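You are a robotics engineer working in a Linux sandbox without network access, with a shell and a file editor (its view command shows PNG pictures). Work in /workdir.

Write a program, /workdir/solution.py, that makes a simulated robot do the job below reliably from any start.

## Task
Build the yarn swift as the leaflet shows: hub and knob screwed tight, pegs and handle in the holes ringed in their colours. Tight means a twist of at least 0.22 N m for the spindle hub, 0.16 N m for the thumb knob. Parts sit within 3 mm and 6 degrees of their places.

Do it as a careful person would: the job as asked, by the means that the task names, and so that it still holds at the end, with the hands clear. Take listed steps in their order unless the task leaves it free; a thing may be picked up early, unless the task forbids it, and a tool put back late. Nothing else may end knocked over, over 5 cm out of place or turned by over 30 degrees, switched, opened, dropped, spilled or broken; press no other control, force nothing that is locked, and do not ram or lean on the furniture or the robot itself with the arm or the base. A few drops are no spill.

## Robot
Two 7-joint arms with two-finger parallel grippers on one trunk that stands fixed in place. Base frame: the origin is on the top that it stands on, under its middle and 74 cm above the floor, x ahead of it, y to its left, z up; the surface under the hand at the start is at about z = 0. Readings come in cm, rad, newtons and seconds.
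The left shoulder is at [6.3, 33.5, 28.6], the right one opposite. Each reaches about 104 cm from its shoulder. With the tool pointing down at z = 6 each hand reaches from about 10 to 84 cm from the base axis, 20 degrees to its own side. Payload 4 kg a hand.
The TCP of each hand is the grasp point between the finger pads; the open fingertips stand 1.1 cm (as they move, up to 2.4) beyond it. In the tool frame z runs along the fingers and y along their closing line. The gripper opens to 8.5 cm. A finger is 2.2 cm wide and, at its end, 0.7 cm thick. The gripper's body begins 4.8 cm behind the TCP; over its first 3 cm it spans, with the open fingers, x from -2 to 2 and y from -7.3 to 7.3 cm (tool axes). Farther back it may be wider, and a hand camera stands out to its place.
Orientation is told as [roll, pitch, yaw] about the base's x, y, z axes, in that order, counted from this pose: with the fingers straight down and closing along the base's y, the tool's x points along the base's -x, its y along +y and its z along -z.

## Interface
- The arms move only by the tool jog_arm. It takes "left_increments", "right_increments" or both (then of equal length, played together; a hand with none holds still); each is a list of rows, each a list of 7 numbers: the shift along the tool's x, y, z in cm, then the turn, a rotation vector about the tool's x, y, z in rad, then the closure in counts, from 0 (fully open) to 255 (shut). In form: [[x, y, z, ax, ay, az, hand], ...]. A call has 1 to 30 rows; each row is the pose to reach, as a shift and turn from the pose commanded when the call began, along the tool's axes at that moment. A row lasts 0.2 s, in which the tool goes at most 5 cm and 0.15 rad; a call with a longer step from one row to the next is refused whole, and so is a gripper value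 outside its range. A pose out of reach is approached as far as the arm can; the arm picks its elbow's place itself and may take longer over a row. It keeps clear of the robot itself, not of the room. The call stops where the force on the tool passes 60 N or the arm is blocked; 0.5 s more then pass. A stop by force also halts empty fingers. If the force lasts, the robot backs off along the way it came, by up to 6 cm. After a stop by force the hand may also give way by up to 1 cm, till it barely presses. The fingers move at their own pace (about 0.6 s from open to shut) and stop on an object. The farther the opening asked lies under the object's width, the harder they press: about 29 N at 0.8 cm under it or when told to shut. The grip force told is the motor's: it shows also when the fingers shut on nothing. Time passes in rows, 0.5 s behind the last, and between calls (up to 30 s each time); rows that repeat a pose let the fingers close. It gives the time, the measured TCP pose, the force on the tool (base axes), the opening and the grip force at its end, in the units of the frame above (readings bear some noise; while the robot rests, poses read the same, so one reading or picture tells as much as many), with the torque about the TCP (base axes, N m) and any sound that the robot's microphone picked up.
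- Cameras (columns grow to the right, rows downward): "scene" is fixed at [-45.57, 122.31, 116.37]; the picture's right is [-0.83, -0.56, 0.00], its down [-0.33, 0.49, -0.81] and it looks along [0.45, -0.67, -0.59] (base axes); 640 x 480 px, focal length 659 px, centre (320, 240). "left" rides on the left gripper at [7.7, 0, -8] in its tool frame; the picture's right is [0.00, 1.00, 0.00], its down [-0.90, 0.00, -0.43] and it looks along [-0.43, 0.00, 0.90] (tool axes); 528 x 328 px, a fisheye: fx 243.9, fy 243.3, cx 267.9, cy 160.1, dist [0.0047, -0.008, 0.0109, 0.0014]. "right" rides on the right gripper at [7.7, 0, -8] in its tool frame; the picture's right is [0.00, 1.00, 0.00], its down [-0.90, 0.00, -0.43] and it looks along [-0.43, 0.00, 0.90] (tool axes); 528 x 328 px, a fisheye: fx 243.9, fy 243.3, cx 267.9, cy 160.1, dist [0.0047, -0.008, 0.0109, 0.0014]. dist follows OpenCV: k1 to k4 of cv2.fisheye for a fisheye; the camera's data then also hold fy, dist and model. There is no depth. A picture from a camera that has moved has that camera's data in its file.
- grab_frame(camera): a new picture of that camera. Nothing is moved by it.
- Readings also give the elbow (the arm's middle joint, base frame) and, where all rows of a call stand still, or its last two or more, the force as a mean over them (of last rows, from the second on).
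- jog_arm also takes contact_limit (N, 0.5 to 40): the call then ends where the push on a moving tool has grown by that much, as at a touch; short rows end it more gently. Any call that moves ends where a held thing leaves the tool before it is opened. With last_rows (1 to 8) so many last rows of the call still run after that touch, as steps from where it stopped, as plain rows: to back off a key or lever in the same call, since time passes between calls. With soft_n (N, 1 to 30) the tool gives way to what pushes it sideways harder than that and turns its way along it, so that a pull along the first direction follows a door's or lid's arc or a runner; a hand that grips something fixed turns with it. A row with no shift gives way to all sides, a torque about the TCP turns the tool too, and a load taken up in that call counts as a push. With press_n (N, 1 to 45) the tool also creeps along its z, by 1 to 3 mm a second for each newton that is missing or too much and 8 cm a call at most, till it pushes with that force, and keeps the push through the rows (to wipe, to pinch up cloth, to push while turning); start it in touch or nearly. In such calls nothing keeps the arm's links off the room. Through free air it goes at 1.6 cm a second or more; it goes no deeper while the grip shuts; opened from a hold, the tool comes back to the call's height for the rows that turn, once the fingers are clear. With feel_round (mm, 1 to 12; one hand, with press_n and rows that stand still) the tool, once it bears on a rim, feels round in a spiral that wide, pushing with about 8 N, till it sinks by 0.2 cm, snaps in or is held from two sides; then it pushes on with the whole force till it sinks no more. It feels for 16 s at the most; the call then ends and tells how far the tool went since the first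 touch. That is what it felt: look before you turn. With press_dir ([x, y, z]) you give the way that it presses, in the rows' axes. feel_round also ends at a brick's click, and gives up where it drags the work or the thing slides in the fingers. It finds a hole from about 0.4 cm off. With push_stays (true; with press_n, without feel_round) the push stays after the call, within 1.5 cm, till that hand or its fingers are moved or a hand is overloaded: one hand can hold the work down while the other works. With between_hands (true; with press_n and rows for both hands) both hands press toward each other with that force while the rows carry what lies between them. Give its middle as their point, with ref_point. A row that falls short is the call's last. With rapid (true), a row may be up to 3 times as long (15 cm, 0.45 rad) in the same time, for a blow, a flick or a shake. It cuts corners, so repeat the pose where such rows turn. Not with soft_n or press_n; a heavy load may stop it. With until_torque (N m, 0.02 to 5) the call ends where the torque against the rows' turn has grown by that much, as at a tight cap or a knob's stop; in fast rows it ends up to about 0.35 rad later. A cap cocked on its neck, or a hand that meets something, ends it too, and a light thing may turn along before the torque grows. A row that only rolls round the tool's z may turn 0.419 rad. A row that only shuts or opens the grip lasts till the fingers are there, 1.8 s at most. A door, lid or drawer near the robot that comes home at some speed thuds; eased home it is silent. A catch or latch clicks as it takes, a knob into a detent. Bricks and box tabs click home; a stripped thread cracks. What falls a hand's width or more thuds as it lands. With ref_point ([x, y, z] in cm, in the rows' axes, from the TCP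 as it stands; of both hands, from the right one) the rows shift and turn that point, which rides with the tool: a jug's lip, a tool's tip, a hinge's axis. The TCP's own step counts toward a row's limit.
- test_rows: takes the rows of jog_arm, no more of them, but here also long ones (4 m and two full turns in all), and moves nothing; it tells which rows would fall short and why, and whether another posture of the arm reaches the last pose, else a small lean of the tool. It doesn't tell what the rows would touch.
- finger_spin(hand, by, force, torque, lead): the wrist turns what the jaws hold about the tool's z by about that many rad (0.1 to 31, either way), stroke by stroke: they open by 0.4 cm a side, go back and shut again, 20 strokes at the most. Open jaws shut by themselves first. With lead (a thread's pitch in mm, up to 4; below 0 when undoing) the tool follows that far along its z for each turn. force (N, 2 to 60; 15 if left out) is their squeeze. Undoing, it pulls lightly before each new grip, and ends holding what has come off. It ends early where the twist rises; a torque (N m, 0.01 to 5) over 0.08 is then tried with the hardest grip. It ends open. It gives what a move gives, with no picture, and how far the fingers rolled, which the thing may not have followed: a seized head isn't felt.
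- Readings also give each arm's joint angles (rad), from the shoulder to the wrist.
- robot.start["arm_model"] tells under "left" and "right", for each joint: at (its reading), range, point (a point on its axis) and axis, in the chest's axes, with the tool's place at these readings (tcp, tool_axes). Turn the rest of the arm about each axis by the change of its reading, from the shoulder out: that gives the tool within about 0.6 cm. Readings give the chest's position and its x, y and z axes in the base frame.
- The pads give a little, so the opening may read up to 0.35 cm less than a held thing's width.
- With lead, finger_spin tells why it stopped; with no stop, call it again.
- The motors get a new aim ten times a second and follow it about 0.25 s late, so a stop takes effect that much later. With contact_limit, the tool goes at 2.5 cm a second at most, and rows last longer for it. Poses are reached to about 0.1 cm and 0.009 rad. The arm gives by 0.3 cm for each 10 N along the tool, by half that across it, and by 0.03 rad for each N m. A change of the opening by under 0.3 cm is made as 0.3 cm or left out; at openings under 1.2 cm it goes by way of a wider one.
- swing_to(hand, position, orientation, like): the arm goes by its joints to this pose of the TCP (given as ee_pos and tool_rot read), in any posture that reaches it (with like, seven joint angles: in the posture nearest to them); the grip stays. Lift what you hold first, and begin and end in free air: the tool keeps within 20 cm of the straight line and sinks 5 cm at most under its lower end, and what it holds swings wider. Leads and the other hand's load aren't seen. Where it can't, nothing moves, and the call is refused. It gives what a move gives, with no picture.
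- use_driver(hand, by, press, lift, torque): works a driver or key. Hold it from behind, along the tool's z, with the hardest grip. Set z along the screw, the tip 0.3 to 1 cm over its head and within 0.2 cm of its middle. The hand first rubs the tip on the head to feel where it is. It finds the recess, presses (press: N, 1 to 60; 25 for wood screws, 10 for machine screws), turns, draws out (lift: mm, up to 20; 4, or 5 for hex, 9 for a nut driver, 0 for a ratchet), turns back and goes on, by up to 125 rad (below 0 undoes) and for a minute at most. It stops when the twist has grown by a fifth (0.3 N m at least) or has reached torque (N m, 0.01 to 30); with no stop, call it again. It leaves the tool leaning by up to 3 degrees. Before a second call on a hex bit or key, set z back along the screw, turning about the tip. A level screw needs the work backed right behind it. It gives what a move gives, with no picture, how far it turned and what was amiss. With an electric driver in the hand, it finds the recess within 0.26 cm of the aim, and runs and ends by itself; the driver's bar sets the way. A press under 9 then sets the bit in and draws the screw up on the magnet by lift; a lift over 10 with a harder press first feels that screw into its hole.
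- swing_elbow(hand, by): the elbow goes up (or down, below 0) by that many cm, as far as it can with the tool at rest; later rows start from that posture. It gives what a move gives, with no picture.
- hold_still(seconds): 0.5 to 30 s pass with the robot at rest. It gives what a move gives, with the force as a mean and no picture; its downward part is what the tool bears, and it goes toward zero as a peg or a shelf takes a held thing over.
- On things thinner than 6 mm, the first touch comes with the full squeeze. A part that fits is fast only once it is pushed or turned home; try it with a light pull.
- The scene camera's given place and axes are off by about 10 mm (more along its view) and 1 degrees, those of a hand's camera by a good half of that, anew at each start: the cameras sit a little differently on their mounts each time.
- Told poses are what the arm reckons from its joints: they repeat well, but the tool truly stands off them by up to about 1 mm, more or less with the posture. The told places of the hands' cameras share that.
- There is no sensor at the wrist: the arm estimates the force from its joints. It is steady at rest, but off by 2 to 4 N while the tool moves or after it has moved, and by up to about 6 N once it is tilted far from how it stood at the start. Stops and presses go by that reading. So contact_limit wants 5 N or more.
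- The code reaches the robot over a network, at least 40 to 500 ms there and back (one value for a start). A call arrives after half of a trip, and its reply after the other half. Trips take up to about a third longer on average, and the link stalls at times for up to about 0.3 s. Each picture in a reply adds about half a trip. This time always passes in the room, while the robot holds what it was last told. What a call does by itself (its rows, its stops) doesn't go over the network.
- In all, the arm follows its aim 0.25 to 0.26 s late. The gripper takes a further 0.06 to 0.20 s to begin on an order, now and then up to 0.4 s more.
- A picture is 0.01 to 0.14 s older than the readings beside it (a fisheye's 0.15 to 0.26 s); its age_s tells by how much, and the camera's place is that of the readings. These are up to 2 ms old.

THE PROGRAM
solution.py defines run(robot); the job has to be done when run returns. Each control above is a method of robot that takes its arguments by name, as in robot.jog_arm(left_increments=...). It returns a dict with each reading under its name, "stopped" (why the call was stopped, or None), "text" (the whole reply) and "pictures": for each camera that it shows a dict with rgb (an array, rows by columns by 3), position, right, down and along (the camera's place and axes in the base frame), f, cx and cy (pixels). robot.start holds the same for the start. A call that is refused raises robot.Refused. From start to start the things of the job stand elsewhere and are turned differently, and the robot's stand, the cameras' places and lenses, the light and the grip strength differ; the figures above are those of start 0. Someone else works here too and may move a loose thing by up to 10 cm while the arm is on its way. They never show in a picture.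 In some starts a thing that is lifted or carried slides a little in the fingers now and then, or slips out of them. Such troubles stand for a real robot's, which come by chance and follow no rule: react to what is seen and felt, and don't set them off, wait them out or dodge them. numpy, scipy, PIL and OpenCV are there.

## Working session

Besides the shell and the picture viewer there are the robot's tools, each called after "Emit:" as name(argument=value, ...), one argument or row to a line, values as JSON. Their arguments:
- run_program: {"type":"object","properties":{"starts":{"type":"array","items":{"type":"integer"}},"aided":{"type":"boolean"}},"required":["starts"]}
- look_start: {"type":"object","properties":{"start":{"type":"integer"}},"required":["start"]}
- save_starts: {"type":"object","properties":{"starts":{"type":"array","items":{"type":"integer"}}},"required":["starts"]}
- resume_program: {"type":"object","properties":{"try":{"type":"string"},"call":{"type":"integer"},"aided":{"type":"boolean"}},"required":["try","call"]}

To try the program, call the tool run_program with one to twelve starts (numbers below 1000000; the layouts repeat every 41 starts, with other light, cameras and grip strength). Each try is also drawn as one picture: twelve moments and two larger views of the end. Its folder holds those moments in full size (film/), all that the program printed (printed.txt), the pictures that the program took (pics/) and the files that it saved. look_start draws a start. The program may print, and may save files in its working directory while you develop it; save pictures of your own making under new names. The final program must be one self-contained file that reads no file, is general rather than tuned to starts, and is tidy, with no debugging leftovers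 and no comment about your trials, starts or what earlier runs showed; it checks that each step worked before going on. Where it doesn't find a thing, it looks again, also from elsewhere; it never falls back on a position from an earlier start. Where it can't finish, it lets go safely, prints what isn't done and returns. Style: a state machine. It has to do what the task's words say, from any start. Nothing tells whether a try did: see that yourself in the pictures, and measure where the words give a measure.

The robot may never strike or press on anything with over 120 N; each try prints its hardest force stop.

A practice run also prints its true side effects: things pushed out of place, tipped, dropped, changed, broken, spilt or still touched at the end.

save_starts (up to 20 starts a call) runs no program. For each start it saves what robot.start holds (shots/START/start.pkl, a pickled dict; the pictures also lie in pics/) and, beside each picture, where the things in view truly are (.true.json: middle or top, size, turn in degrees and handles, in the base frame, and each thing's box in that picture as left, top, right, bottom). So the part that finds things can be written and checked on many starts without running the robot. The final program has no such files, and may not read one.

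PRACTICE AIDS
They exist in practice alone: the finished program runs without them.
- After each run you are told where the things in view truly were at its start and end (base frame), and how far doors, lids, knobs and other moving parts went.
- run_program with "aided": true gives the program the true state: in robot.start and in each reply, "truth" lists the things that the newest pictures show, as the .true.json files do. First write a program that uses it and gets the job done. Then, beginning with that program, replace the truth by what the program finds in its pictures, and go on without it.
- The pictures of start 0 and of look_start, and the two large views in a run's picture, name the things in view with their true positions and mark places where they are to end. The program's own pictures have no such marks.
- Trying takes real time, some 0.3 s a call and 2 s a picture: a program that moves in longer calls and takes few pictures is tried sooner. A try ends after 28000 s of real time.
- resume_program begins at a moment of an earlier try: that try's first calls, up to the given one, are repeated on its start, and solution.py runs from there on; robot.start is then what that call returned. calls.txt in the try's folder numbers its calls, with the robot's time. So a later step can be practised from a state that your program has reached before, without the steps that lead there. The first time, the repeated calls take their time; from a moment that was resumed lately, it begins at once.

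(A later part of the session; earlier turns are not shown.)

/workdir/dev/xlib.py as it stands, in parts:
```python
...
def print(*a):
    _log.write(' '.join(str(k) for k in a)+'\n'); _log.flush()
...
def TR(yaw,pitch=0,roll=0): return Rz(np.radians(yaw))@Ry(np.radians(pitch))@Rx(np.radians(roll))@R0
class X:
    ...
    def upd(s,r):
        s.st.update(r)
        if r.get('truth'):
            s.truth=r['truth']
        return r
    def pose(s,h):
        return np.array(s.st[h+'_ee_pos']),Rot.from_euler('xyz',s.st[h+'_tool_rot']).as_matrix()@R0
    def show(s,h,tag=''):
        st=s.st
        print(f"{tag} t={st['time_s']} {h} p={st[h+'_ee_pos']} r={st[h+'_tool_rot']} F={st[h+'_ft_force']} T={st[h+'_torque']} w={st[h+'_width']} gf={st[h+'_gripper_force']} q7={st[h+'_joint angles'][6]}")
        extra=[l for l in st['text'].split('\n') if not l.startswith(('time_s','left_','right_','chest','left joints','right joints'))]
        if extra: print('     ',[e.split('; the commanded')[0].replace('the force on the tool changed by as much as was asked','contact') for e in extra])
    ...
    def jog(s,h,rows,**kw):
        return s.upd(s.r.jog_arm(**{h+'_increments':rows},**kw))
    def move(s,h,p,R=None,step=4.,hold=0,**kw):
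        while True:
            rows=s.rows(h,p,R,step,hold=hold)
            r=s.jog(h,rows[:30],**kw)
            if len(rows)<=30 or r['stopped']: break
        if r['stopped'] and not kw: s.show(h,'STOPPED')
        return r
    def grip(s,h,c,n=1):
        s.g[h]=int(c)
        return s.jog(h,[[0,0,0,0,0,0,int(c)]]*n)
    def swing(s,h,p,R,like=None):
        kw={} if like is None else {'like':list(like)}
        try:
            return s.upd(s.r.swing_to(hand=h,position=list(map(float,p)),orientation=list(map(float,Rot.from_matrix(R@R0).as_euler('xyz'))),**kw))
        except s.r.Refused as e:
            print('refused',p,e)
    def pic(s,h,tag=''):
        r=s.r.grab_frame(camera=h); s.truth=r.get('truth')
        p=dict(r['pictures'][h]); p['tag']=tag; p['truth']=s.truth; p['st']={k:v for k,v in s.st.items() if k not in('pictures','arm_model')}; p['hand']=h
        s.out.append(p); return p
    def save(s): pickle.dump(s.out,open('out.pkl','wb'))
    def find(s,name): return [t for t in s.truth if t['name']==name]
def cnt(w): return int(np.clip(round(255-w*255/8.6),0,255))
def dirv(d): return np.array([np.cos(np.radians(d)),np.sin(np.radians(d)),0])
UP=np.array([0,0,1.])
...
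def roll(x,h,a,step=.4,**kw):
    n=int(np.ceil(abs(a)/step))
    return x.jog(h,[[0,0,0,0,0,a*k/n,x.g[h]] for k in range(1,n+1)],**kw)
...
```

Emit:
resume_program(
  try="021_start0",
  call=154,
  aided=true,
)

```text
start 0: the program ran to its end; ended at 445 s after 38 calls; force stops 0; side effects: none; picture: runs/022_start0/film.png
truly, at the start (base frame, cm): studded foot bar middle [25.3, -2.8, 2.1], turned -14.0 degrees; cross foot bar middle [31.9, 12.0, 1.4], turned -162.0 degrees; bearing ring middle [50.9, 36.4, 0.4], turned 87.0 degrees; bearing ring middle [17.7, 36.9, 0.4], turned 12.0 degrees; lower arm middle [35.7, 29.6, 1.1], turned 179.0 degrees; upper arm middle [28.6, -20.1, 1.1], turned -16.0 degrees; skein peg middle [28.7, -31.2, 5.8], turned 2.0 degrees; skein peg middle [33.2, -31.1, 5.8], turned 2.0 degrees; skein peg middle [37.7, -30.9, 5.8], turned 2.0 degrees; skein peg middle [42.2, -30.8, 5.8], turned 2.0 degrees; winding handle middle [17.9, -33.0, 2.7], turned 123.0 degrees; spindle hub middle [40.5, 43.2, 1.8], turned 40.0 degrees; thumb knob middle [24.0, -41.6, 1.2], turned 84.0 degrees; yarn swift leaflet middle [65.6, 1.3, 13.3], turned -87.0 degrees; peg block middle [33.2, -31.1, 1.2], turned -88.0 degrees
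truly, at the end (base frame, cm): studded foot bar middle [33.8, -1.4, 2.1], turned -21.0 degrees; cross foot bar middle [33.8, -1.4, 1.4], turned -110.0 degrees; bearing ring middle [50.9, 36.4, 0.4], turned 87.0 degrees; bearing ring middle [17.7, 36.9, 0.4], turned 12.0 degrees; lower arm middle [35.7, 29.6, 1.1], turned 179.0 degrees; upper arm middle [28.6, -20.1, 1.1], turned -16.0 degrees; skein peg middle [28.7, -31.2, 5.8], turned 2.0 degrees; skein peg middle [33.2, -31.1, 5.8], turned 2.0 degrees; skein peg middle [37.7, -30.9, 5.8], turned 2.0 degrees; skein peg middle [42.2, -30.8, 5.8], turned 2.0 degrees; winding handle middle [17.9, -33.0, 2.7], turned 123.0 degrees; spindle hub middle [33.8, -1.4, 6.7], turned 132.0 degrees; thumb knob middle [24.0, -41.6, 1.2], turned 84.0 degrees; peg block middle [33.2, -31.1, 1.2], turned -88.0 degrees; yarn swift leaflet middle [65.6, 1.3, 13.3], turned -87.0 degrees
```

```bash
cd /workdir; cat runs/022_start0/log.txt
```

```text
start    p=[33.73 -1.44  6.06] yaw=-5.9 F=[-5.3, 3.7, 13.2] T=[-0.15, -0.06, 0.12] w=3.59 
       [('studd', -2.0, [33.9, -1.4, 2.1]), ('spind', -59.0, [33.9, -1.4, 6.7])]
open     p=[33.74 -1.43  6.05] yaw=-5.8 F=[0.0, 1.7, -0.1] T=[-0.2, -0.11, 0.09] w=4.89 
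back     p=[33.91 -1.38  6.34] yaw=-125.4 F=[0.7, 1.7, -1.4] T=[-0.13, -0.08, 0.14] w=4.89 
       [('studd', -2.0, [33.9, -1.4, 2.1]), ('spind', -59.0, [33.9, -1.4, 6.7])]
down     p=[33.95 -1.39  6.18] yaw=-125.4 F=[-0.5, 1.0, -0.2] T=[-0.08, -0.24, 0.16] w=4.89 
down     p=[33.9  -1.39  6.1 ] yaw=-125.4 F=[0.9, 0.4, -0.1] T=[0.01, -0.01, 0.14] w=4.89 
down     p=[33.91 -1.38  6.  ] yaw=-125.4 F=[-0.4, 0.6, 0.9] T=[-0.03, -0.19, 0.12] w=4.89 
down     p=[33.9  -1.39  5.9 ] yaw=-125.4 F=[0.3, 0.7, 0.1] T=[-0.06, -0.07, 0.14] w=4.89 
down     p=[33.92 -1.41  5.88] yaw=-125.4 F=[0.4, 1.1, 2.2] T=[-0.14, -0.07, 0.13] w=4.89 
down     p=[33.93 -1.43  5.88] yaw=-125.4 F=[-0.3, 1.6, 4.9] T=[-0.16, -0.1, 0.14] w=4.89 
down     p=[33.94 -1.45  5.89] yaw=-125.4 F=[-0.6, 1.8, 7.1] T=[-0.13, -0.06, 0.11] w=4.89 
down     p=[33.95 -1.44  5.88] yaw=-125.4 F=[0.0, 1.3, 8.7] T=[-0.1, -0.04, 0.11] w=4.89 
grip     p=[33.89 -1.43  5.9 ] yaw=-125.4 F=[-1.9, 3.4, 10.4] T=[-0.27, -0.12, 0.07] w=3.56 
       [('studd', -2.0, [33.9, -1.5, 2.1]), ('spind', -59.0, [33.9, -1.5, 6.7])]
roll     p=[33.79 -1.47  5.85] yaw=93.5 F=[-0.5, 0.8, -0.6] T=[-0.4, -0.06, -0.12] w=3.56 stopped in row 19 (left hand): the torque grew by the amount asked; the commanded pose is now the measured one
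       [('studd', -3.0, [33.8, -1.4, 2.1]), ('spind', 160.0, [33.8, -1.4, 6.7])]
step     p=[33.79 -1.47  5.85] yaw=90.5 F=[0.2, -0.5, -0.4] T=[-0.01, 0.12, 0.04] w=3.56 
step     p=[33.81 -1.48  5.85] yaw=86.9 F=[-0.4, 0.3, -1.5] T=[-0.09, -0.07, 0.05] w=3.56 
       [('studd', -4.0, [33.8, -1.4, 2.1]), ('spind', 154.0, [33.8, -1.4, 6.7])]
step     p=[33.78 -1.49  5.85] yaw=83.4 F=[-0.7, 0.8, 0.7] T=[-0.28, -0.08, 0.07] w=3.56 
step     p=[33.79 -1.47  5.86] yaw=80.1 F=[-0.1, 1.3, -1.3] T=[-0.23, -0.03, 0.07] w=3.56 
       [('studd', -6.0, [33.8, -1.4, 2.1]), ('spind', 151.0, [33.8, -1.4, 6.7])]
step     p=[33.77 -1.46  5.86] yaw=76.6 F=[0.3, 0.3, 1.1] T=[-0.09, -0.02, 0.13] w=3.56 
step     p=[33.83 -1.51  5.86] yaw=73.1 F=[0.1, 0.4, -0.1] T=[-0.26, -0.2, 0.03] w=3.56 
       [('studd', -10.0, [33.9, -1.5, 2.1]), ('spind', 145.0, [33.9, -1.5, 6.7])]
step     p=[33.79 -1.44  5.86] yaw=69.9 F=[-2.8, 0.3, 0.5] T=[-0.03, -0.26, 0.12] w=3.56 
step     p=[33.83 -1.46  5.86] yaw=66.5 F=[0.7, 1.6, -0.2] T=[-0.27, 0.0, 0.19] w=3.56 
       [('studd', -16.0, [33.9, -1.4, 2.1]), ('spind', 139.0, [33.9, -1.4, 6.7])]
step     p=[33.8  -1.46  5.85] yaw=63.0 F=[0.7, 0.6, 1.0] T=[-0.12, -0.08, 0.16] w=3.56 
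step     p=[33.8  -1.45  5.85] yaw=59.5 F=[-0.7, 2.1, 0.1] T=[-0.19, -0.16, 0.16] w=3.56 
       [('studd', -21.0, [33.8, -1.4, 2.1]), ('spind', 132.0, [33.8, -1.4, 6.7])]
still    p=[33.8  -1.45  5.85] yaw=59.3 F=[-0.3, 2.2, -0.5] T=[-0.33, -0.11, 0.09] w=3.56 
open     p=[33.79 -1.45  5.85] yaw=59.3 F=[-0.7, 1.6, -0.7] T=[-0.24, -0.17, -0.03] w=4.81 
       [('studd', -21.0, [33.8, -1.4, 2.1]), ('spind', 132.0, [33.8, -1.4, 6.7])]
up       p=[33.78 -1.49  7.36] yaw=59.3 F=[-0.1, 0.5, -0.4] T=[-0.16, -0.04, -0.12] w=4.81 
       [('studd', -21.0, [33.8, -1.4, 2.1]), ('spind', 132.0, [33.8, -1.4, 6.7])]
```

```bash
cd /workdir; cat >> dev/xlib.py <<'EOF'
def sh(x,h,tag):
    st=x.st; p,R=x.pose(h)
    print(f"{tag:8s} p={p} yaw={np.degrees(np.arctan2(-R[1,0],-R[0,0])):.1f} F={st[h+'_ft_force']} T={st[h+'_torque']} w={st[h+'_width']} {(st['stopped'] or '')[:60]}")
def ty(x,h,names=('spindle hub','studded foot bar')):
    x.pic(h); print('      ',[(t['name'][:5],t['yaw'],t['centre']) for t in x.truth if t['name'] in names])
EOF
cat > dev/e14.py <<'EOF'
def run(robot):
    x=X(robot); h='left'; x.g[h]=255
    sh(x,h,'start'); ty(x,h)
    x.grip(h,cnt(4.9))
    c=[t for t in x.truth if t['name']=='spindle hub'][0]['centre']
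    p,R=x.pose(h); x.move(h,[c[0],c[1],7.6]); 
    roll(x,h,-4.2,step=.2); x.move(h,[c[0],c[1],6.3],hold=3); sh(x,h,'back')
    x.jog(h,[[0,0,0.3*min(k,4),0,0,0,x.g[h]] for k in range(1,7)]); sh(x,h,'down')
    x.grip(h,255); sh(x,h,'grip'); ty(x,h)
    roll(x,h,np.radians(110),step=.14); sh(x,h,'roll'); ty(x,h)
    for k in range(18):
        x.jog(h,[[0,0,0,0,0,0.07,255]]*4); sh(x,h,'step'); ty(x,h)
    roll(x,h,np.radians(45),step=.14); sh(x,h,'roll'); ty(x,h)
    x.grip(h,cnt(4.9)); sh(x,h,'open'); ty(x,h)
    x.jog(h,[[0,0,-2.5,0,0,0,x.g[h]]]*3); sh(x,h,'up'); ty(x,h)
    x.upd(robot.finger_spin(hand=h,by=0.5,force=60,torque=0.3,lead=1.2)); print(x.st['text']); ty(x,h)
    x.save()
EOF
cat dev/xlib.py dev/e14.py > solution.py
```

```text
(no output)
```

Emit:
resume_program(
  try="021_start0",
  call=154,
  aided=true,
)

```text
start 0: the program ran to its end; ended at 460 s after 54 calls; force stops 0; side effects: none; picture: runs/023_start0/film.png
truly, at the start (base frame, cm): studded foot bar middle [25.3, -2.8, 2.1], turned -14.0 degrees; cross foot bar middle [31.9, 12.0, 1.4], turned -162.0 degrees; bearing ring middle [50.9, 36.4, 0.4], turned 87.0 degrees; bearing ring middle [17.7, 36.9, 0.4], turned 12.0 degrees; lower arm middle [35.7, 29.6, 1.1], turned 179.0 degrees; upper arm middle [28.6, -20.1, 1.1], turned -16.0 degrees; skein peg middle [28.7, -31.2, 5.8], turned 2.0 degrees; skein peg middle [33.2, -31.1, 5.8], turned 2.0 degrees; skein peg middle [37.7, -30.9, 5.8], turned 2.0 degrees; skein peg middle [42.2, -30.8, 5.8], turned 2.0 degrees; winding handle middle [17.9, -33.0, 2.7], turned 123.0 degrees; spindle hub middle [40.5, 43.2, 1.8], turned 40.0 degrees; thumb knob middle [24.0, -41.6, 1.2], turned 84.0 degrees;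 yarn swift leaflet middle [65.6, 1.3, 13.3], turned -87.0 degrees; peg block middle [33.2, -31.1, 1.2], turned -88.0 degrees
truly, at the end (base frame, cm): studded foot bar middle [34.2, -1.5, 2.1], turned -30.0 degrees; cross foot bar middle [34.2, -1.4, 1.4], turned -120.0 degrees; bearing ring middle [50.9, 36.4, 0.4], turned 87.0 degrees; bearing ring middle [17.7, 36.9, 0.4], turned 12.0 degrees; lower arm middle [35.7, 29.6, 1.1], turned 179.0 degrees; upper arm middle [28.6, -20.1, 1.1], turned -16.0 degrees; skein peg middle [28.7, -31.2, 5.8], turned 2.0 degrees; skein peg middle [33.2, -31.1, 5.8], turned 2.0 degrees; skein peg middle [37.7, -30.9, 5.8], turned 2.0 degrees; skein peg middle [42.2, -30.8, 5.8], turned 2.0 degrees; winding handle middle [17.9, -33.0, 2.7], turned 123.0 degrees; spindle hub middle [34.2, -1.5, 6.7], turned 113.0 degrees; thumb knob middle [24.0, -41.6, 1.2], turned 84.0 degrees; peg block middle [33.2, -31.1, 1.2], turned -88.0 degrees; yarn swift leaflet middle [65.6, 1.3, 13.3], turned -87.0 degrees
```

```bash
cd /workdir; cat runs/023_start0/log.txt | grep -v '^right\|^chest'
```

```text
start    p=[33.73 -1.44  6.06] yaw=-5.9 F=[-5.3, 3.7, 13.2] T=[-0.15, -0.06, 0.12] w=3.59 
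       [('studd', -2.0, [33.9, -1.4, 2.1]), ('spind', -59.0, [33.9, -1.4, 6.7])]
back     p=[33.91 -1.38  6.34] yaw=-125.4 F=[0.7, 1.7, -1.4] T=[-0.13, -0.08, 0.14] w=4.89 
down     p=[33.95 -1.53  5.88] yaw=-125.4 F=[-2.8, 2.8, 17.1] T=[-0.18, -0.24, 0.09] w=4.89 
grip     p=[33.89 -1.43  5.87] yaw=-125.4 F=[-3.2, 4.8, 17.1] T=[0.0, -0.04, 0.02] w=3.56 
       [('studd', -3.0, [33.9, -1.5, 2.1]), ('spind', -59.0, [33.9, -1.5, 6.7])]
roll     p=[33.92 -1.54  5.84] yaw=125.0 F=[-3.4, 0.6, 13.7] T=[0.03, 0.13, 0.23] w=3.56 
       [('studd', -3.0, [33.9, -1.5, 2.1]), ('spind', -169.0, [33.9, -1.5, 6.7])]
step     p=[33.93 -1.55  5.84] yaw=120.8 F=[-3.2, 1.4, 14.2] T=[-0.02, 0.16, 0.18] w=3.56 
       [('studd', -2.0, [33.9, -1.5, 2.1]), ('spind', -173.0, [33.9, -1.5, 6.7])]
step     p=[33.93 -1.56  5.84] yaw=117.0 F=[-2.3, 2.7, 13.3] T=[-0.05, 0.05, 0.11] w=3.56 
       [('studd', -2.0, [33.9, -1.5, 2.1]), ('spind', -177.0, [33.9, -1.5, 6.7])]
step     p=[33.93 -1.56  5.84] yaw=112.8 F=[-3.1, 2.6, 15.4] T=[-0.02, -0.1, 0.06] w=3.56 
       [('studd', -2.0, [33.9, -1.5, 2.1]), ('spind', 179.0, [33.9, -1.5, 6.7])]
step     p=[33.94 -1.57  5.84] yaw=108.9 F=[-3.5, 2.6, 14.7] T=[-0.06, -0.15, 0.07] w=3.56 
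       [('studd', -2.0, [33.9, -1.5, 2.1]), ('spind', 175.0, [33.9, -1.5, 6.7])]
step     p=[33.94 -1.57  5.83] yaw=104.9 F=[-1.7, 2.9, 15.1] T=[-0.02, 0.11, 0.09] w=3.56 
       [('studd', -2.0, [33.9, -1.5, 2.1]), ('spind', 171.0, [33.9, -1.5, 6.7])]
step     p=[33.94 -1.57  5.83] yaw=101.0 F=[-3.2, 1.5, 15.0] T=[0.2, -0.01, 0.11] w=3.56 
       [('studd', -2.0, [33.9, -1.5, 2.1]), ('spind', 167.0, [33.9, -1.5, 6.7])]
step     p=[33.94 -1.58  5.83] yaw=96.9 F=[-1.8, 0.1, 14.2] T=[0.16, 0.1, 0.18] w=3.56 
       [('studd', -2.0, [33.9, -1.5, 2.1]), ('spind', 163.0, [33.9, -1.5, 6.7])]
step     p=[33.94 -1.58  5.83] yaw=93.0 F=[-2.9, 0.5, 13.9] T=[0.07, -0.01, 0.14] w=3.56 
       [('studd', -2.0, [33.9, -1.5, 2.1]), ('spind', 159.0, [33.9, -1.5, 6.7])]
step     p=[33.94 -1.58  5.83] yaw=88.9 F=[-2.5, -0.3, 15.7] T=[0.31, 0.03, 0.12] w=3.56 
       [('studd', -2.0, [33.9, -1.5, 2.1]), ('spind', 155.0, [33.9, -1.5, 6.7])]
step     p=[33.95 -1.58  5.83] yaw=84.4 F=[-1.2, 4.8, 17.7] T=[-0.79, 0.28, 0.15] w=3.56 
       [('studd', -2.0, [34.0, -1.5, 2.1]), ('spind', 152.0, [34.0, -1.5, 6.7])]
step     p=[34.01 -1.54  5.82] yaw=80.7 F=[-1.4, 5.9, 16.9] T=[-0.82, 0.23, 0.17] w=3.56 
       [('studd', -2.0, [34.0, -1.4, 2.1]), ('spind', 151.0, [34.0, -1.4, 6.7])]
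step     p=[34.04 -1.52  5.82] yaw=77.0 F=[1.0, -0.4, 14.0] T=[0.86, 0.12, -0.08] w=3.56 
       [('studd', -2.0, [34.1, -1.4, 2.1]), ('spind', 149.0, [34.1, -1.4, 6.7])]
step     p=[34.05 -1.52  5.82] yaw=72.8 F=[0.3, 5.7, 17.0] T=[-0.86, -0.03, 0.11] w=3.56 
       [('studd', -2.0, [34.1, -1.4, 2.1]), ('spind', 147.0, [34.1, -1.4, 6.7])]
step     p=[34.03 -1.53  5.82] yaw=69.2 F=[-0.8, 0.0, 11.6] T=[-0.58, 0.03, -0.13] w=3.51 
       [('studd', -2.0, [34.1, -1.4, 2.1]), ('spind', 145.0, [34.1, -1.4, 6.7])]
step     p=[34.03 -1.52  5.82] yaw=65.0 F=[-0.4, 0.9, 15.9] T=[0.81, -0.12, 0.21] w=3.51 
       [('studd', -2.0, [34.1, -1.4, 2.1]), ('spind', 143.0, [34.1, -1.4, 6.7])]
step     p=[34.02 -1.52  5.82] yaw=61.2 F=[-2.0, 3.8, 12.9] T=[-1.39, -0.05, 0.05] w=3.56 
       [('studd', -2.0, [34.1, -1.4, 2.1]), ('spind', 142.0, [34.1, -1.4, 6.7])]
step     p=[34.01 -1.52  5.82] yaw=57.1 F=[-0.3, 2.1, 10.8] T=[-1.04, 0.08, -0.09] w=3.56 
       [('studd', -2.0, [34.1, -1.4, 2.1]), ('spind', 142.0, [34.1, -1.4, 6.7])]
step     p=[33.98 -1.53  5.82] yaw=52.8 F=[-2.0, 0.4, 14.2] T=[0.97, -0.01, -0.05] w=3.59 
       [('studd', -2.0, [34.1, -1.4, 2.1]), ('spind', 142.0, [34.1, -1.4, 6.7])]
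roll     p=[33.99 -1.41  5.85] yaw=8.3 F=[-0.3, 3.0, 14.2] T=[-0.06, 0.17, 0.2] w=3.56 
       [('studd', -2.0, [34.1, -1.4, 2.1]), ('spind', 141.0, [34.1, -1.4, 6.7])]
open     p=[34.   -1.35  5.86] yaw=7.6 F=[0.6, 0.5, -1.5] T=[-0.13, 0.01, 0.06] w=4.89 
       [('studd', -2.0, [34.2, -1.3, 2.1]), ('spind', 142.0, [34.2, -1.3, 6.7])]
up       p=[33.91 -1.4   7.57] yaw=7.6 F=[-0.3, 0.6, -0.4] T=[-0.09, -0.2, -0.18] w=4.89 
       [('studd', -2.0, [34.2, -1.3, 2.1]), ('spind', 142.0, [34.2, -1.3, 6.7])]
time_s: 459.3
left_ee_pos: [33.9, -1.32, 7.58]
left_tool_rot: [0.0, 0.0, -0.363]
left_ft_force: [0.0, 0.7, -1.2]
left_mean force: [0.2, 0.88, -1.02]
left_torque: [-0.05, -0.04, -0.08]
left_width: 5.36
left_gripper_force: 0.0
left_joint angles: [0.318, 0.841, -0.92, 1.817, 0.836, 0.927, 1.881]
left_elbow: [35.69, 24.0, 57.0]
fingers rolled: 0.506
strokes: 1
       [('studd', -30.0, [34.2, -1.5, 2.1]), ('spind', 113.0, [34.2, -1.5, 6.7])]
```

```bash
cd /workdir; cat > dev/e15.py <<'EOF'
def rel(x,h):
    x.pic(h); a=x.find('spindle hub')[0]; b=x.find('studded foot bar')[0]
    return (a['yaw']-b['yaw'])%360, b['yaw'], b['centre']
def regrip(x,h,back,press):
    c=x.find('spindle hub')[0]['centre']
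    x.grip(h,cnt(4.9)); x.move(h,[c[0],c[1],7.6])
    if back: roll(x,h,-back,step=.2)
    x.move(h,[c[0],c[1],6.3],hold=2)
    if press: x.jog(h,[[0,0,0.3*min(k,4),0,0,0,x.g[h]] for k in range(1,7)])
    x.grip(h,255)
def test(x,h,tag,a,thr,step=.05):
    y0=x.st[h+'_joint angles'][6]
    r=roll(x,h,a,step=step,until_torque=thr)
    print(tag,thr,'FIRED' if r['stopped'] else 'no',round(np.degrees(x.st[h+'_joint angles'][6]-y0),1),x.st[h+'_torque'],x.st[h+'_ft_force'],rel(x,h))
    return r['stopped']
def run(robot):
    x=X(robot); h='left'; x.g[h]=255
    print(rel(x,h))
    regrip(x,h,4.2,1)
    roll(x,h,np.radians(100),step=.14); print(rel(x,h))
    for thr in (.1,.15,.2,.25,.3,.35,.45):
        if test(x,h,'tight',0.9 if thr==.1 else .4,thr): x.jog(h,[[0,0,0.25*min(k,3),0,0,0,255] for k in range(1,5)])
    regrip(x,h,2.5,0)
    for thr in (.08,.12,.16,.2,.25): test(x,h,'foot',.25,thr)
    regrip(x,h,0,1)
    for thr in (.15,.2,.25,.3,.35,.45):
        if test(x,h,'undo',-.25,thr): x.jog(h,[[0,0,0.25*min(k,3),0,0,0,255] for k in range(1,5)])
    x.grip(h,cnt(4.9)); x.jog(h,[[0,0,-2.5,0,0,0,x.g[h]]]*3)
    for thr in (.05,.1,.15): test(x,h,'air',.25,thr);test(x,h,'air',.25,thr); test(x,h,'air-',-.25,thr)
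    x.save()
EOF
cat dev/xlib.py dev/e15.py > solution.py
```

```text
(no output)
```

Emit:
resume_program(
  try="021_start0",
  call=154,
  aided=true,
)

```text
start 0: the program ran to its end; ended at 507 s after 83 calls; force stops 0; side effects: none; picture: runs/024_start0/film.png
truly, at the start (base frame, cm): studded foot bar middle [25.3, -2.8, 2.1], turned -14.0 degrees; cross foot bar middle [31.9, 12.0, 1.4], turned -162.0 degrees; bearing ring middle [50.9, 36.4, 0.4], turned 87.0 degrees; bearing ring middle [17.7, 36.9, 0.4], turned 12.0 degrees; lower arm middle [35.7, 29.6, 1.1], turned 179.0 degrees; upper arm middle [28.6, -20.1, 1.1], turned -16.0 degrees; skein peg middle [28.7, -31.2, 5.8], turned 2.0 degrees; skein peg middle [33.2, -31.1, 5.8], turned 2.0 degrees; skein peg middle [37.7, -30.9, 5.8], turned 2.0 degrees; skein peg middle [42.2, -30.8, 5.8], turned 2.0 degrees; winding handle middle [17.9, -33.0, 2.7], turned 123.0 degrees; spindle hub middle [40.5, 43.2, 1.8], turned 40.0 degrees; thumb knob middle [24.0, -41.6, 1.2], turned 84.0 degrees; yarn swift leaflet middle [65.6, 1.3, 13.3], turned -87.0 degrees; peg block middle [33.2, -31.1, 1.2], turned -88.0 degrees
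truly, at the end (base frame, cm): studded foot bar middle [34.1, -2.3, 2.1], turned -57.0 degrees; cross foot bar middle [34.1, -2.3, 1.4], turned -147.0 degrees; bearing ring middle [50.9, 36.4, 0.4], turned 87.0 degrees; bearing ring middle [17.7, 36.9, 0.4], turned 12.0 degrees; lower arm middle [35.7, 29.6, 1.1], turned 179.0 degrees; upper arm middle [28.6, -20.1, 1.1], turned -16.0 degrees; skein peg middle [28.7, -31.2, 5.8], turned 2.0 degrees; skein peg middle [33.2, -31.1, 5.8], turned 2.0 degrees; skein peg middle [37.7, -30.9, 5.8], turned 2.0 degrees; skein peg middle [42.2, -30.8, 5.8], turned 2.0 degrees; winding handle middle [17.9, -33.0, 2.7], turned 123.0 degrees; spindle hub middle [34.1, -2.3, 6.7], turned 132.0 degrees; thumb knob middle [24.0, -41.6, 1.2], turned 84.0 degrees; peg block middle [33.2, -31.1, 1.2], turned -88.0 degrees; yarn swift leaflet middle [65.6, 1.3, 13.3], turned -87.0 degrees
```

```bash
cd /workdir; cat runs/024_start0/log.txt | grep -v '^right\|^chest'
```

```text
(303.0, -2.0, [33.9, -1.4, 2.1])
(204.0, -3.0, [33.9, -1.5, 2.1])
tight 0.1 FIRED 8.6 [-0.18, -0.2, 0.01] [-1.2, 2.0, 0.6] (191.0, -2.0, [33.9, -1.5, 2.1])
tight 0.15 no 17.1 [-0.02, 0.35, 0.02] [-1.4, 5.1, 16.6] (168.0, -2.0, [33.9, -1.5, 2.1])
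tight 0.2 FIRED 5.7 [-0.19, 0.23, -0.01] [0.9, 1.6, -0.1] (161.0, -2.0, [33.9, -1.5, 2.1])
tight 0.25 FIRED 2.7 [0.27, 0.02, -0.05] [0.4, 0.7, 1.5] (157.0, -1.0, [33.9, -1.5, 2.1])
tight 0.3 FIRED 4.2 [-0.9, -0.04, -0.18] [-1.6, 2.3, 1.1] (154.0, -1.0, [33.9, -1.5, 2.1])
tight 0.35 FIRED 1.7 [-0.77, 0.05, -0.14] [-0.2, 4.2, 1.7] (151.0, 2.0, [34.0, -1.5, 2.1])
tight 0.45 FIRED 3.2 [0.27, -0.19, -0.17] [0.2, 0.3, 0.3] (148.0, 3.0, [34.0, -1.5, 2.1])
foot 0.08 no 10.9 [-0.19, 0.01, 0.13] [-2.0, 0.8, -0.4] (148.0, -11.0, [34.0, -1.4, 2.1])
foot 0.12 no 10.3 [-0.06, 0.27, 0.27] [0.9, 0.9, 3.5] (148.0, -24.0, [34.0, -1.4, 2.1])
foot 0.16 no 10.9 [-0.07, 0.07, 0.03] [0.0, -0.1, 0.0] (148.0, -38.0, [34.1, -1.4, 2.1])
foot 0.2 no 10.6 [-0.27, -0.15, -0.07] [-0.5, 1.8, -0.7] (147.0, -52.0, [34.0, -1.4, 2.1])
foot 0.25 no 10.9 [-0.35, -0.17, -0.14] [-0.2, 2.5, 0.9] (148.0, -67.0, [34.0, -1.5, 2.1])
undo 0.15 FIRED -1.0 [-0.48, 0.65, -0.12] [1.1, 1.3, 0.2] (147.0, -68.0, [33.8, -1.7, 2.1])
undo 0.2 no -10.1 [0.83, -1.01, -0.46] [-4.5, -2.1, 14.7] (150.0, -62.0, [34.0, -2.1, 2.1])
undo 0.25 FIRED -0.8 [-0.23, 0.17, 0.01] [3.0, 0.6, -2.6] (152.0, -63.0, [33.9, -2.1, 2.1])
undo 0.3 no -10.7 [0.24, 0.13, -0.32] [-2.9, -1.6, 15.4] (160.0, -57.0, [34.1, -2.4, 2.1])
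undo 0.35 no -10.6 [0.27, -0.01, -0.15] [0.7, 0.9, 12.9] (175.0, -57.0, [34.1, -2.3, 2.1])
undo 0.45 no -10.6 [0.29, -0.35, -0.09] [-0.8, 2.8, 14.3] (189.0, -57.0, [34.1, -2.3, 2.1])
air 0.05 FIRED 7.7 [-0.24, -0.22, 0.06] [-0.5, 0.9, -0.9] (189.0, -57.0, [34.1, -2.3, 2.1])
air 0.05 no 10.6 [-0.12, -0.21, 0.05] [-1.1, 0.6, -0.3] (189.0, -57.0, [34.1, -2.3, 2.1])
air- 0.05 FIRED -5.1 [-0.21, -0.1, -0.06] [-0.1, 1.4, -0.9] (189.0, -57.0, [34.1, -2.3, 2.1])
air 0.1 no 10.8 [-0.15, 0.13, -0.16] [1.2, 1.2, -0.8] (189.0, -57.0, [34.1, -2.3, 2.1])
air 0.1 no 11.2 [-0.25, -0.15, -0.08] [-1.0, 2.4, -1.1] (189.0, -57.0, [34.1, -2.3, 2.1])
air- 0.1 no -11.0 [-0.27, -0.06, 0.03] [0.3, 2.3, 0.3] (189.0, -57.0, [34.1, -2.3, 2.1])
air 0.15 no 10.9 [-0.05, -0.17, -0.05] [-0.1, 0.8, -1.0] (189.0, -57.0, [34.1, -2.3, 2.1])
air 0.15 no 10.8 [-0.18, -0.07, 0.0] [0.0, 1.3, -2.1] (189.0, -57.0, [34.1, -2.3, 2.1])
air- 0.15 no -10.7 [-0.21, -0.2, 0.03] [-1.1, 1.3, -0.5] (189.0, -57.0, [34.1, -2.3, 2.1])
```

```bash
cd /workdir; cat >> dev/xlib.py <<'EOF'
def rel(x,h):
    x.pic(h); a=x.find('spindle hub')[0]; b=x.find('studded foot bar')[0]
    return (a['yaw']-b['yaw'])%360, b['yaw'], b['centre']
def regrip(x,h,back,press):
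    c=x.find('spindle hub')[0]['centre']
    x.grip(h,cnt(4.9)); x.move(h,[c[0],c[1],7.6])
    if back: roll(x,h,-back,step=.2)
    x.move(h,[c[0],c[1],6.3],hold=2)
    if press: x.jog(h,[[0,0,0.3*min(k,4),0,0,0,x.g[h]] for k in range(1,7)])
    x.grip(h,255)
def about(x,h,c):
    p=np.array(x.st[h+'_ee_pos']); F=np.array(x.st.get(h+'_mean force',x.st[h+'_ft_force']))
    return round(x.st[h+'_torque'][2]+np.cross((p-c)/100,F)[2],3)
EOF
cat > dev/e16.py <<'EOF'
def run(robot):
    x=X(robot); h='left'; x.g[h]=255; o='right'
    print(rel(x,h)); c=np.array(x.find('spindle hub')[0]['centre'])
    regrip(x,h,4.2,0)
    roll(x,h,np.radians(105),step=.14); print(rel(x,h))
    a=x.find('studded foot bar')[0]['yaw']-90
    R=TR(a,-30); g=c*[1,1,0]+dirv(a)*11.5+UP*2.8
    x.g[o]=cnt(6); sh(x,o,'park'); print(x.st['right_joint angles'])
    x.swing(o,g+dirv(a)*8+UP*18,R); x.show(o,'swung'); print(x.st['right_joint angles'],x.st['right_elbow'])
    x.move(o,g+dirv(a)*3+UP*5,R,hold=2); x.show(o,'above')
    x.move(o,g,R,step=.5,hold=2); x.show(o,'at')
    x.grip(o,255); x.show(o,'held'); x.pic(o); x.r.grab_frame(camera='scene')
    roll(x,h,np.radians(25),step=.1); print(rel(x,h))
    x.upd(robot.hold_still(seconds=1)); b=about(x,o,c)
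    for k in range(20):
        x.jog(h,[[0,0,0,0,0,0.04,255]]*1); print('step',x.st['left_torque'],x.st['left_ft_force'],'| right',round(about(x,o,c)-b,2),x.st['right_ft_force'],x.st['right_torque'],rel(x,h))
    x.upd(robot.hold_still(seconds=2)); print('still',x.st['left_torque'],round(about(x,o,c)-b,2))
    x.grip(h,cnt(4.9)); print('open',x.st['left_torque'],round(about(x,o,c)-b,2),rel(x,h))
    x.upd(robot.finger_spin(hand=h,by=3,force=60,torque=0.3,lead=1.2)); print([l for l in x.st['text'].split('\n') if not l.startswith(('left','right','chest'))]); print(rel(x,h))
    x.upd(robot.finger_spin(hand=h,by=3,force=60,torque=0.5,lead=1.2)); print([l for l in x.st['text'].split('\n') if not l.startswith(('left','right','chest'))]); print(rel(x,h),x.st['left_joint angles'])
    x.grip(o,cnt(6)); x.move(o,g+dirv(a)*8+UP*16,R,hold=2)
    x.g[h]=cnt(4.9)
    for press in (0,8):
        regrip(x,h,0,0)
        if press: x.jog(h,[[0,0,0.2*min(k,2),0,0,0,255] for k in range(1,5)])
        for k in range(8):
            roll(x,h,0.1,step=.05); print('foot',press,x.st['left_torque'],x.st['left_ft_force'])
        x.grip(h,cnt(4.9)); print('open',x.st['left_torque'],x.st['left_ft_force'],rel(x,h))
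    x.save()
EOF
cat dev/xlib.py dev/e16.py > solution.py
```

```text
(no output)
```

Emit:
resume_program(
  try="021_start0",
  call=154,
  aided=true,
)

```text
start 0: the program did not end by itself; ended at 11530 s after 9893 calls; force stops 0; side effects: swift hub is still touched; picture: runs/025_start0/film.png
truly, at the start (base frame, cm): studded foot bar middle [25.3, -2.8, 2.1], turned -14.0 degrees; cross foot bar middle [31.9, 12.0, 1.4], turned -162.0 degrees; bearing ring middle [50.9, 36.4, 0.4], turned 87.0 degrees; bearing ring middle [17.7, 36.9, 0.4], turned 12.0 degrees; lower arm middle [35.7, 29.6, 1.1], turned 179.0 degrees; upper arm middle [28.6, -20.1, 1.1], turned -16.0 degrees; skein peg middle [28.7, -31.2, 5.8], turned 2.0 degrees; skein peg middle [33.2, -31.1, 5.8], turned 2.0 degrees; skein peg middle [37.7, -30.9, 5.8], turned 2.0 degrees; skein peg middle [42.2, -30.8, 5.8], turned 2.0 degrees; winding handle middle [17.9, -33.0, 2.7], turned 123.0 degrees; spindle hub middle [40.5, 43.2, 1.8], turned 40.0 degrees; thumb knob middle [24.0, -41.6, 1.2], turned 84.0 degrees; yarn swift leaflet middle [65.6, 1.3, 13.3], turned -87.0 degrees; peg block middle [33.2, -31.1, 1.2], turned -88.0 degrees
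truly, at the end (base frame, cm): studded foot bar middle [33.8, -1.3, 2.1], turned 1.0 degrees; cross foot bar middle [33.8, -1.3, 1.4], turned -90.0 degrees; bearing ring middle [50.9, 36.4, 0.4], turned 87.0 degrees; bearing ring middle [17.7, 36.9, 0.4], turned 12.0 degrees; lower arm middle [35.7, 29.6, 1.1], turned 179.0 degrees; upper arm middle [28.6, -20.1, 1.1], turned -16.0 degrees; skein peg middle [28.7, -31.2, 5.8], turned 2.0 degrees; skein peg middle [33.2, -31.1, 5.8], turned 2.0 degrees; skein peg middle [37.7, -30.9, 5.8], turned 2.0 degrees; skein peg middle [42.2, -30.8, 5.8], turned 2.0 degrees; winding handle middle [17.9, -33.0, 2.7], turned 123.0 degrees; spindle hub middle [33.8, -1.3, 6.7], turned -155.0 degrees; thumb knob middle [24.0, -41.6, 1.2], turned 84.0 degrees; peg block middle [33.2, -31.1, 1.2], turned -88.0 degrees; yarn swift leaflet middle [65.6, 1.3, 13.3], turned -87.0 degrees
```

```bash
cd /workdir; cat runs/025_start0/log.txt | grep -v '^right\|^chest'; ls runs/025_start0/pics | grep scene
```

```text
(303.0, -2.0, [33.9, -1.4, 2.1])
(199.0, -3.0, [33.9, -1.4, 2.1])
park     p=[ 21.85 -60.71  35.88] yaw=166.0 F=[0.4, 0.3, -0.4] T=[0.0, 0.19, -0.17] w=4.55 
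[-0.236, -0.005, 0.833, 1.696, -0.002, 1.449, 0.824]
swung t=404.2 right p=[32.78, -20.84, 20.78] r=[0.002, -0.529, -1.625] F=[1.1, -0.6, -0.3] T=[-0.09, -0.02, -0.04] w=4.55 gf=0.0 q7=0.51
[0.684, 0.375, -0.133, 1.902, 0.394, 1.312, 0.51] [18.2, -23.7, 67.79]
above t=405.8 right p=[32.92, -20.8, 20.55] r=[0.003, -0.525, -1.628] F=[0.6, 0.6, 1.0] T=[-0.19, 0.08, -0.1] w=5.95 gf=0.0 q7=0.508
      ['right hand out of reach, approached as far as the arm can: row 1 (row 1: the arm would meet the other arm; short by 3.2 cm and 0.0 rad)']
```

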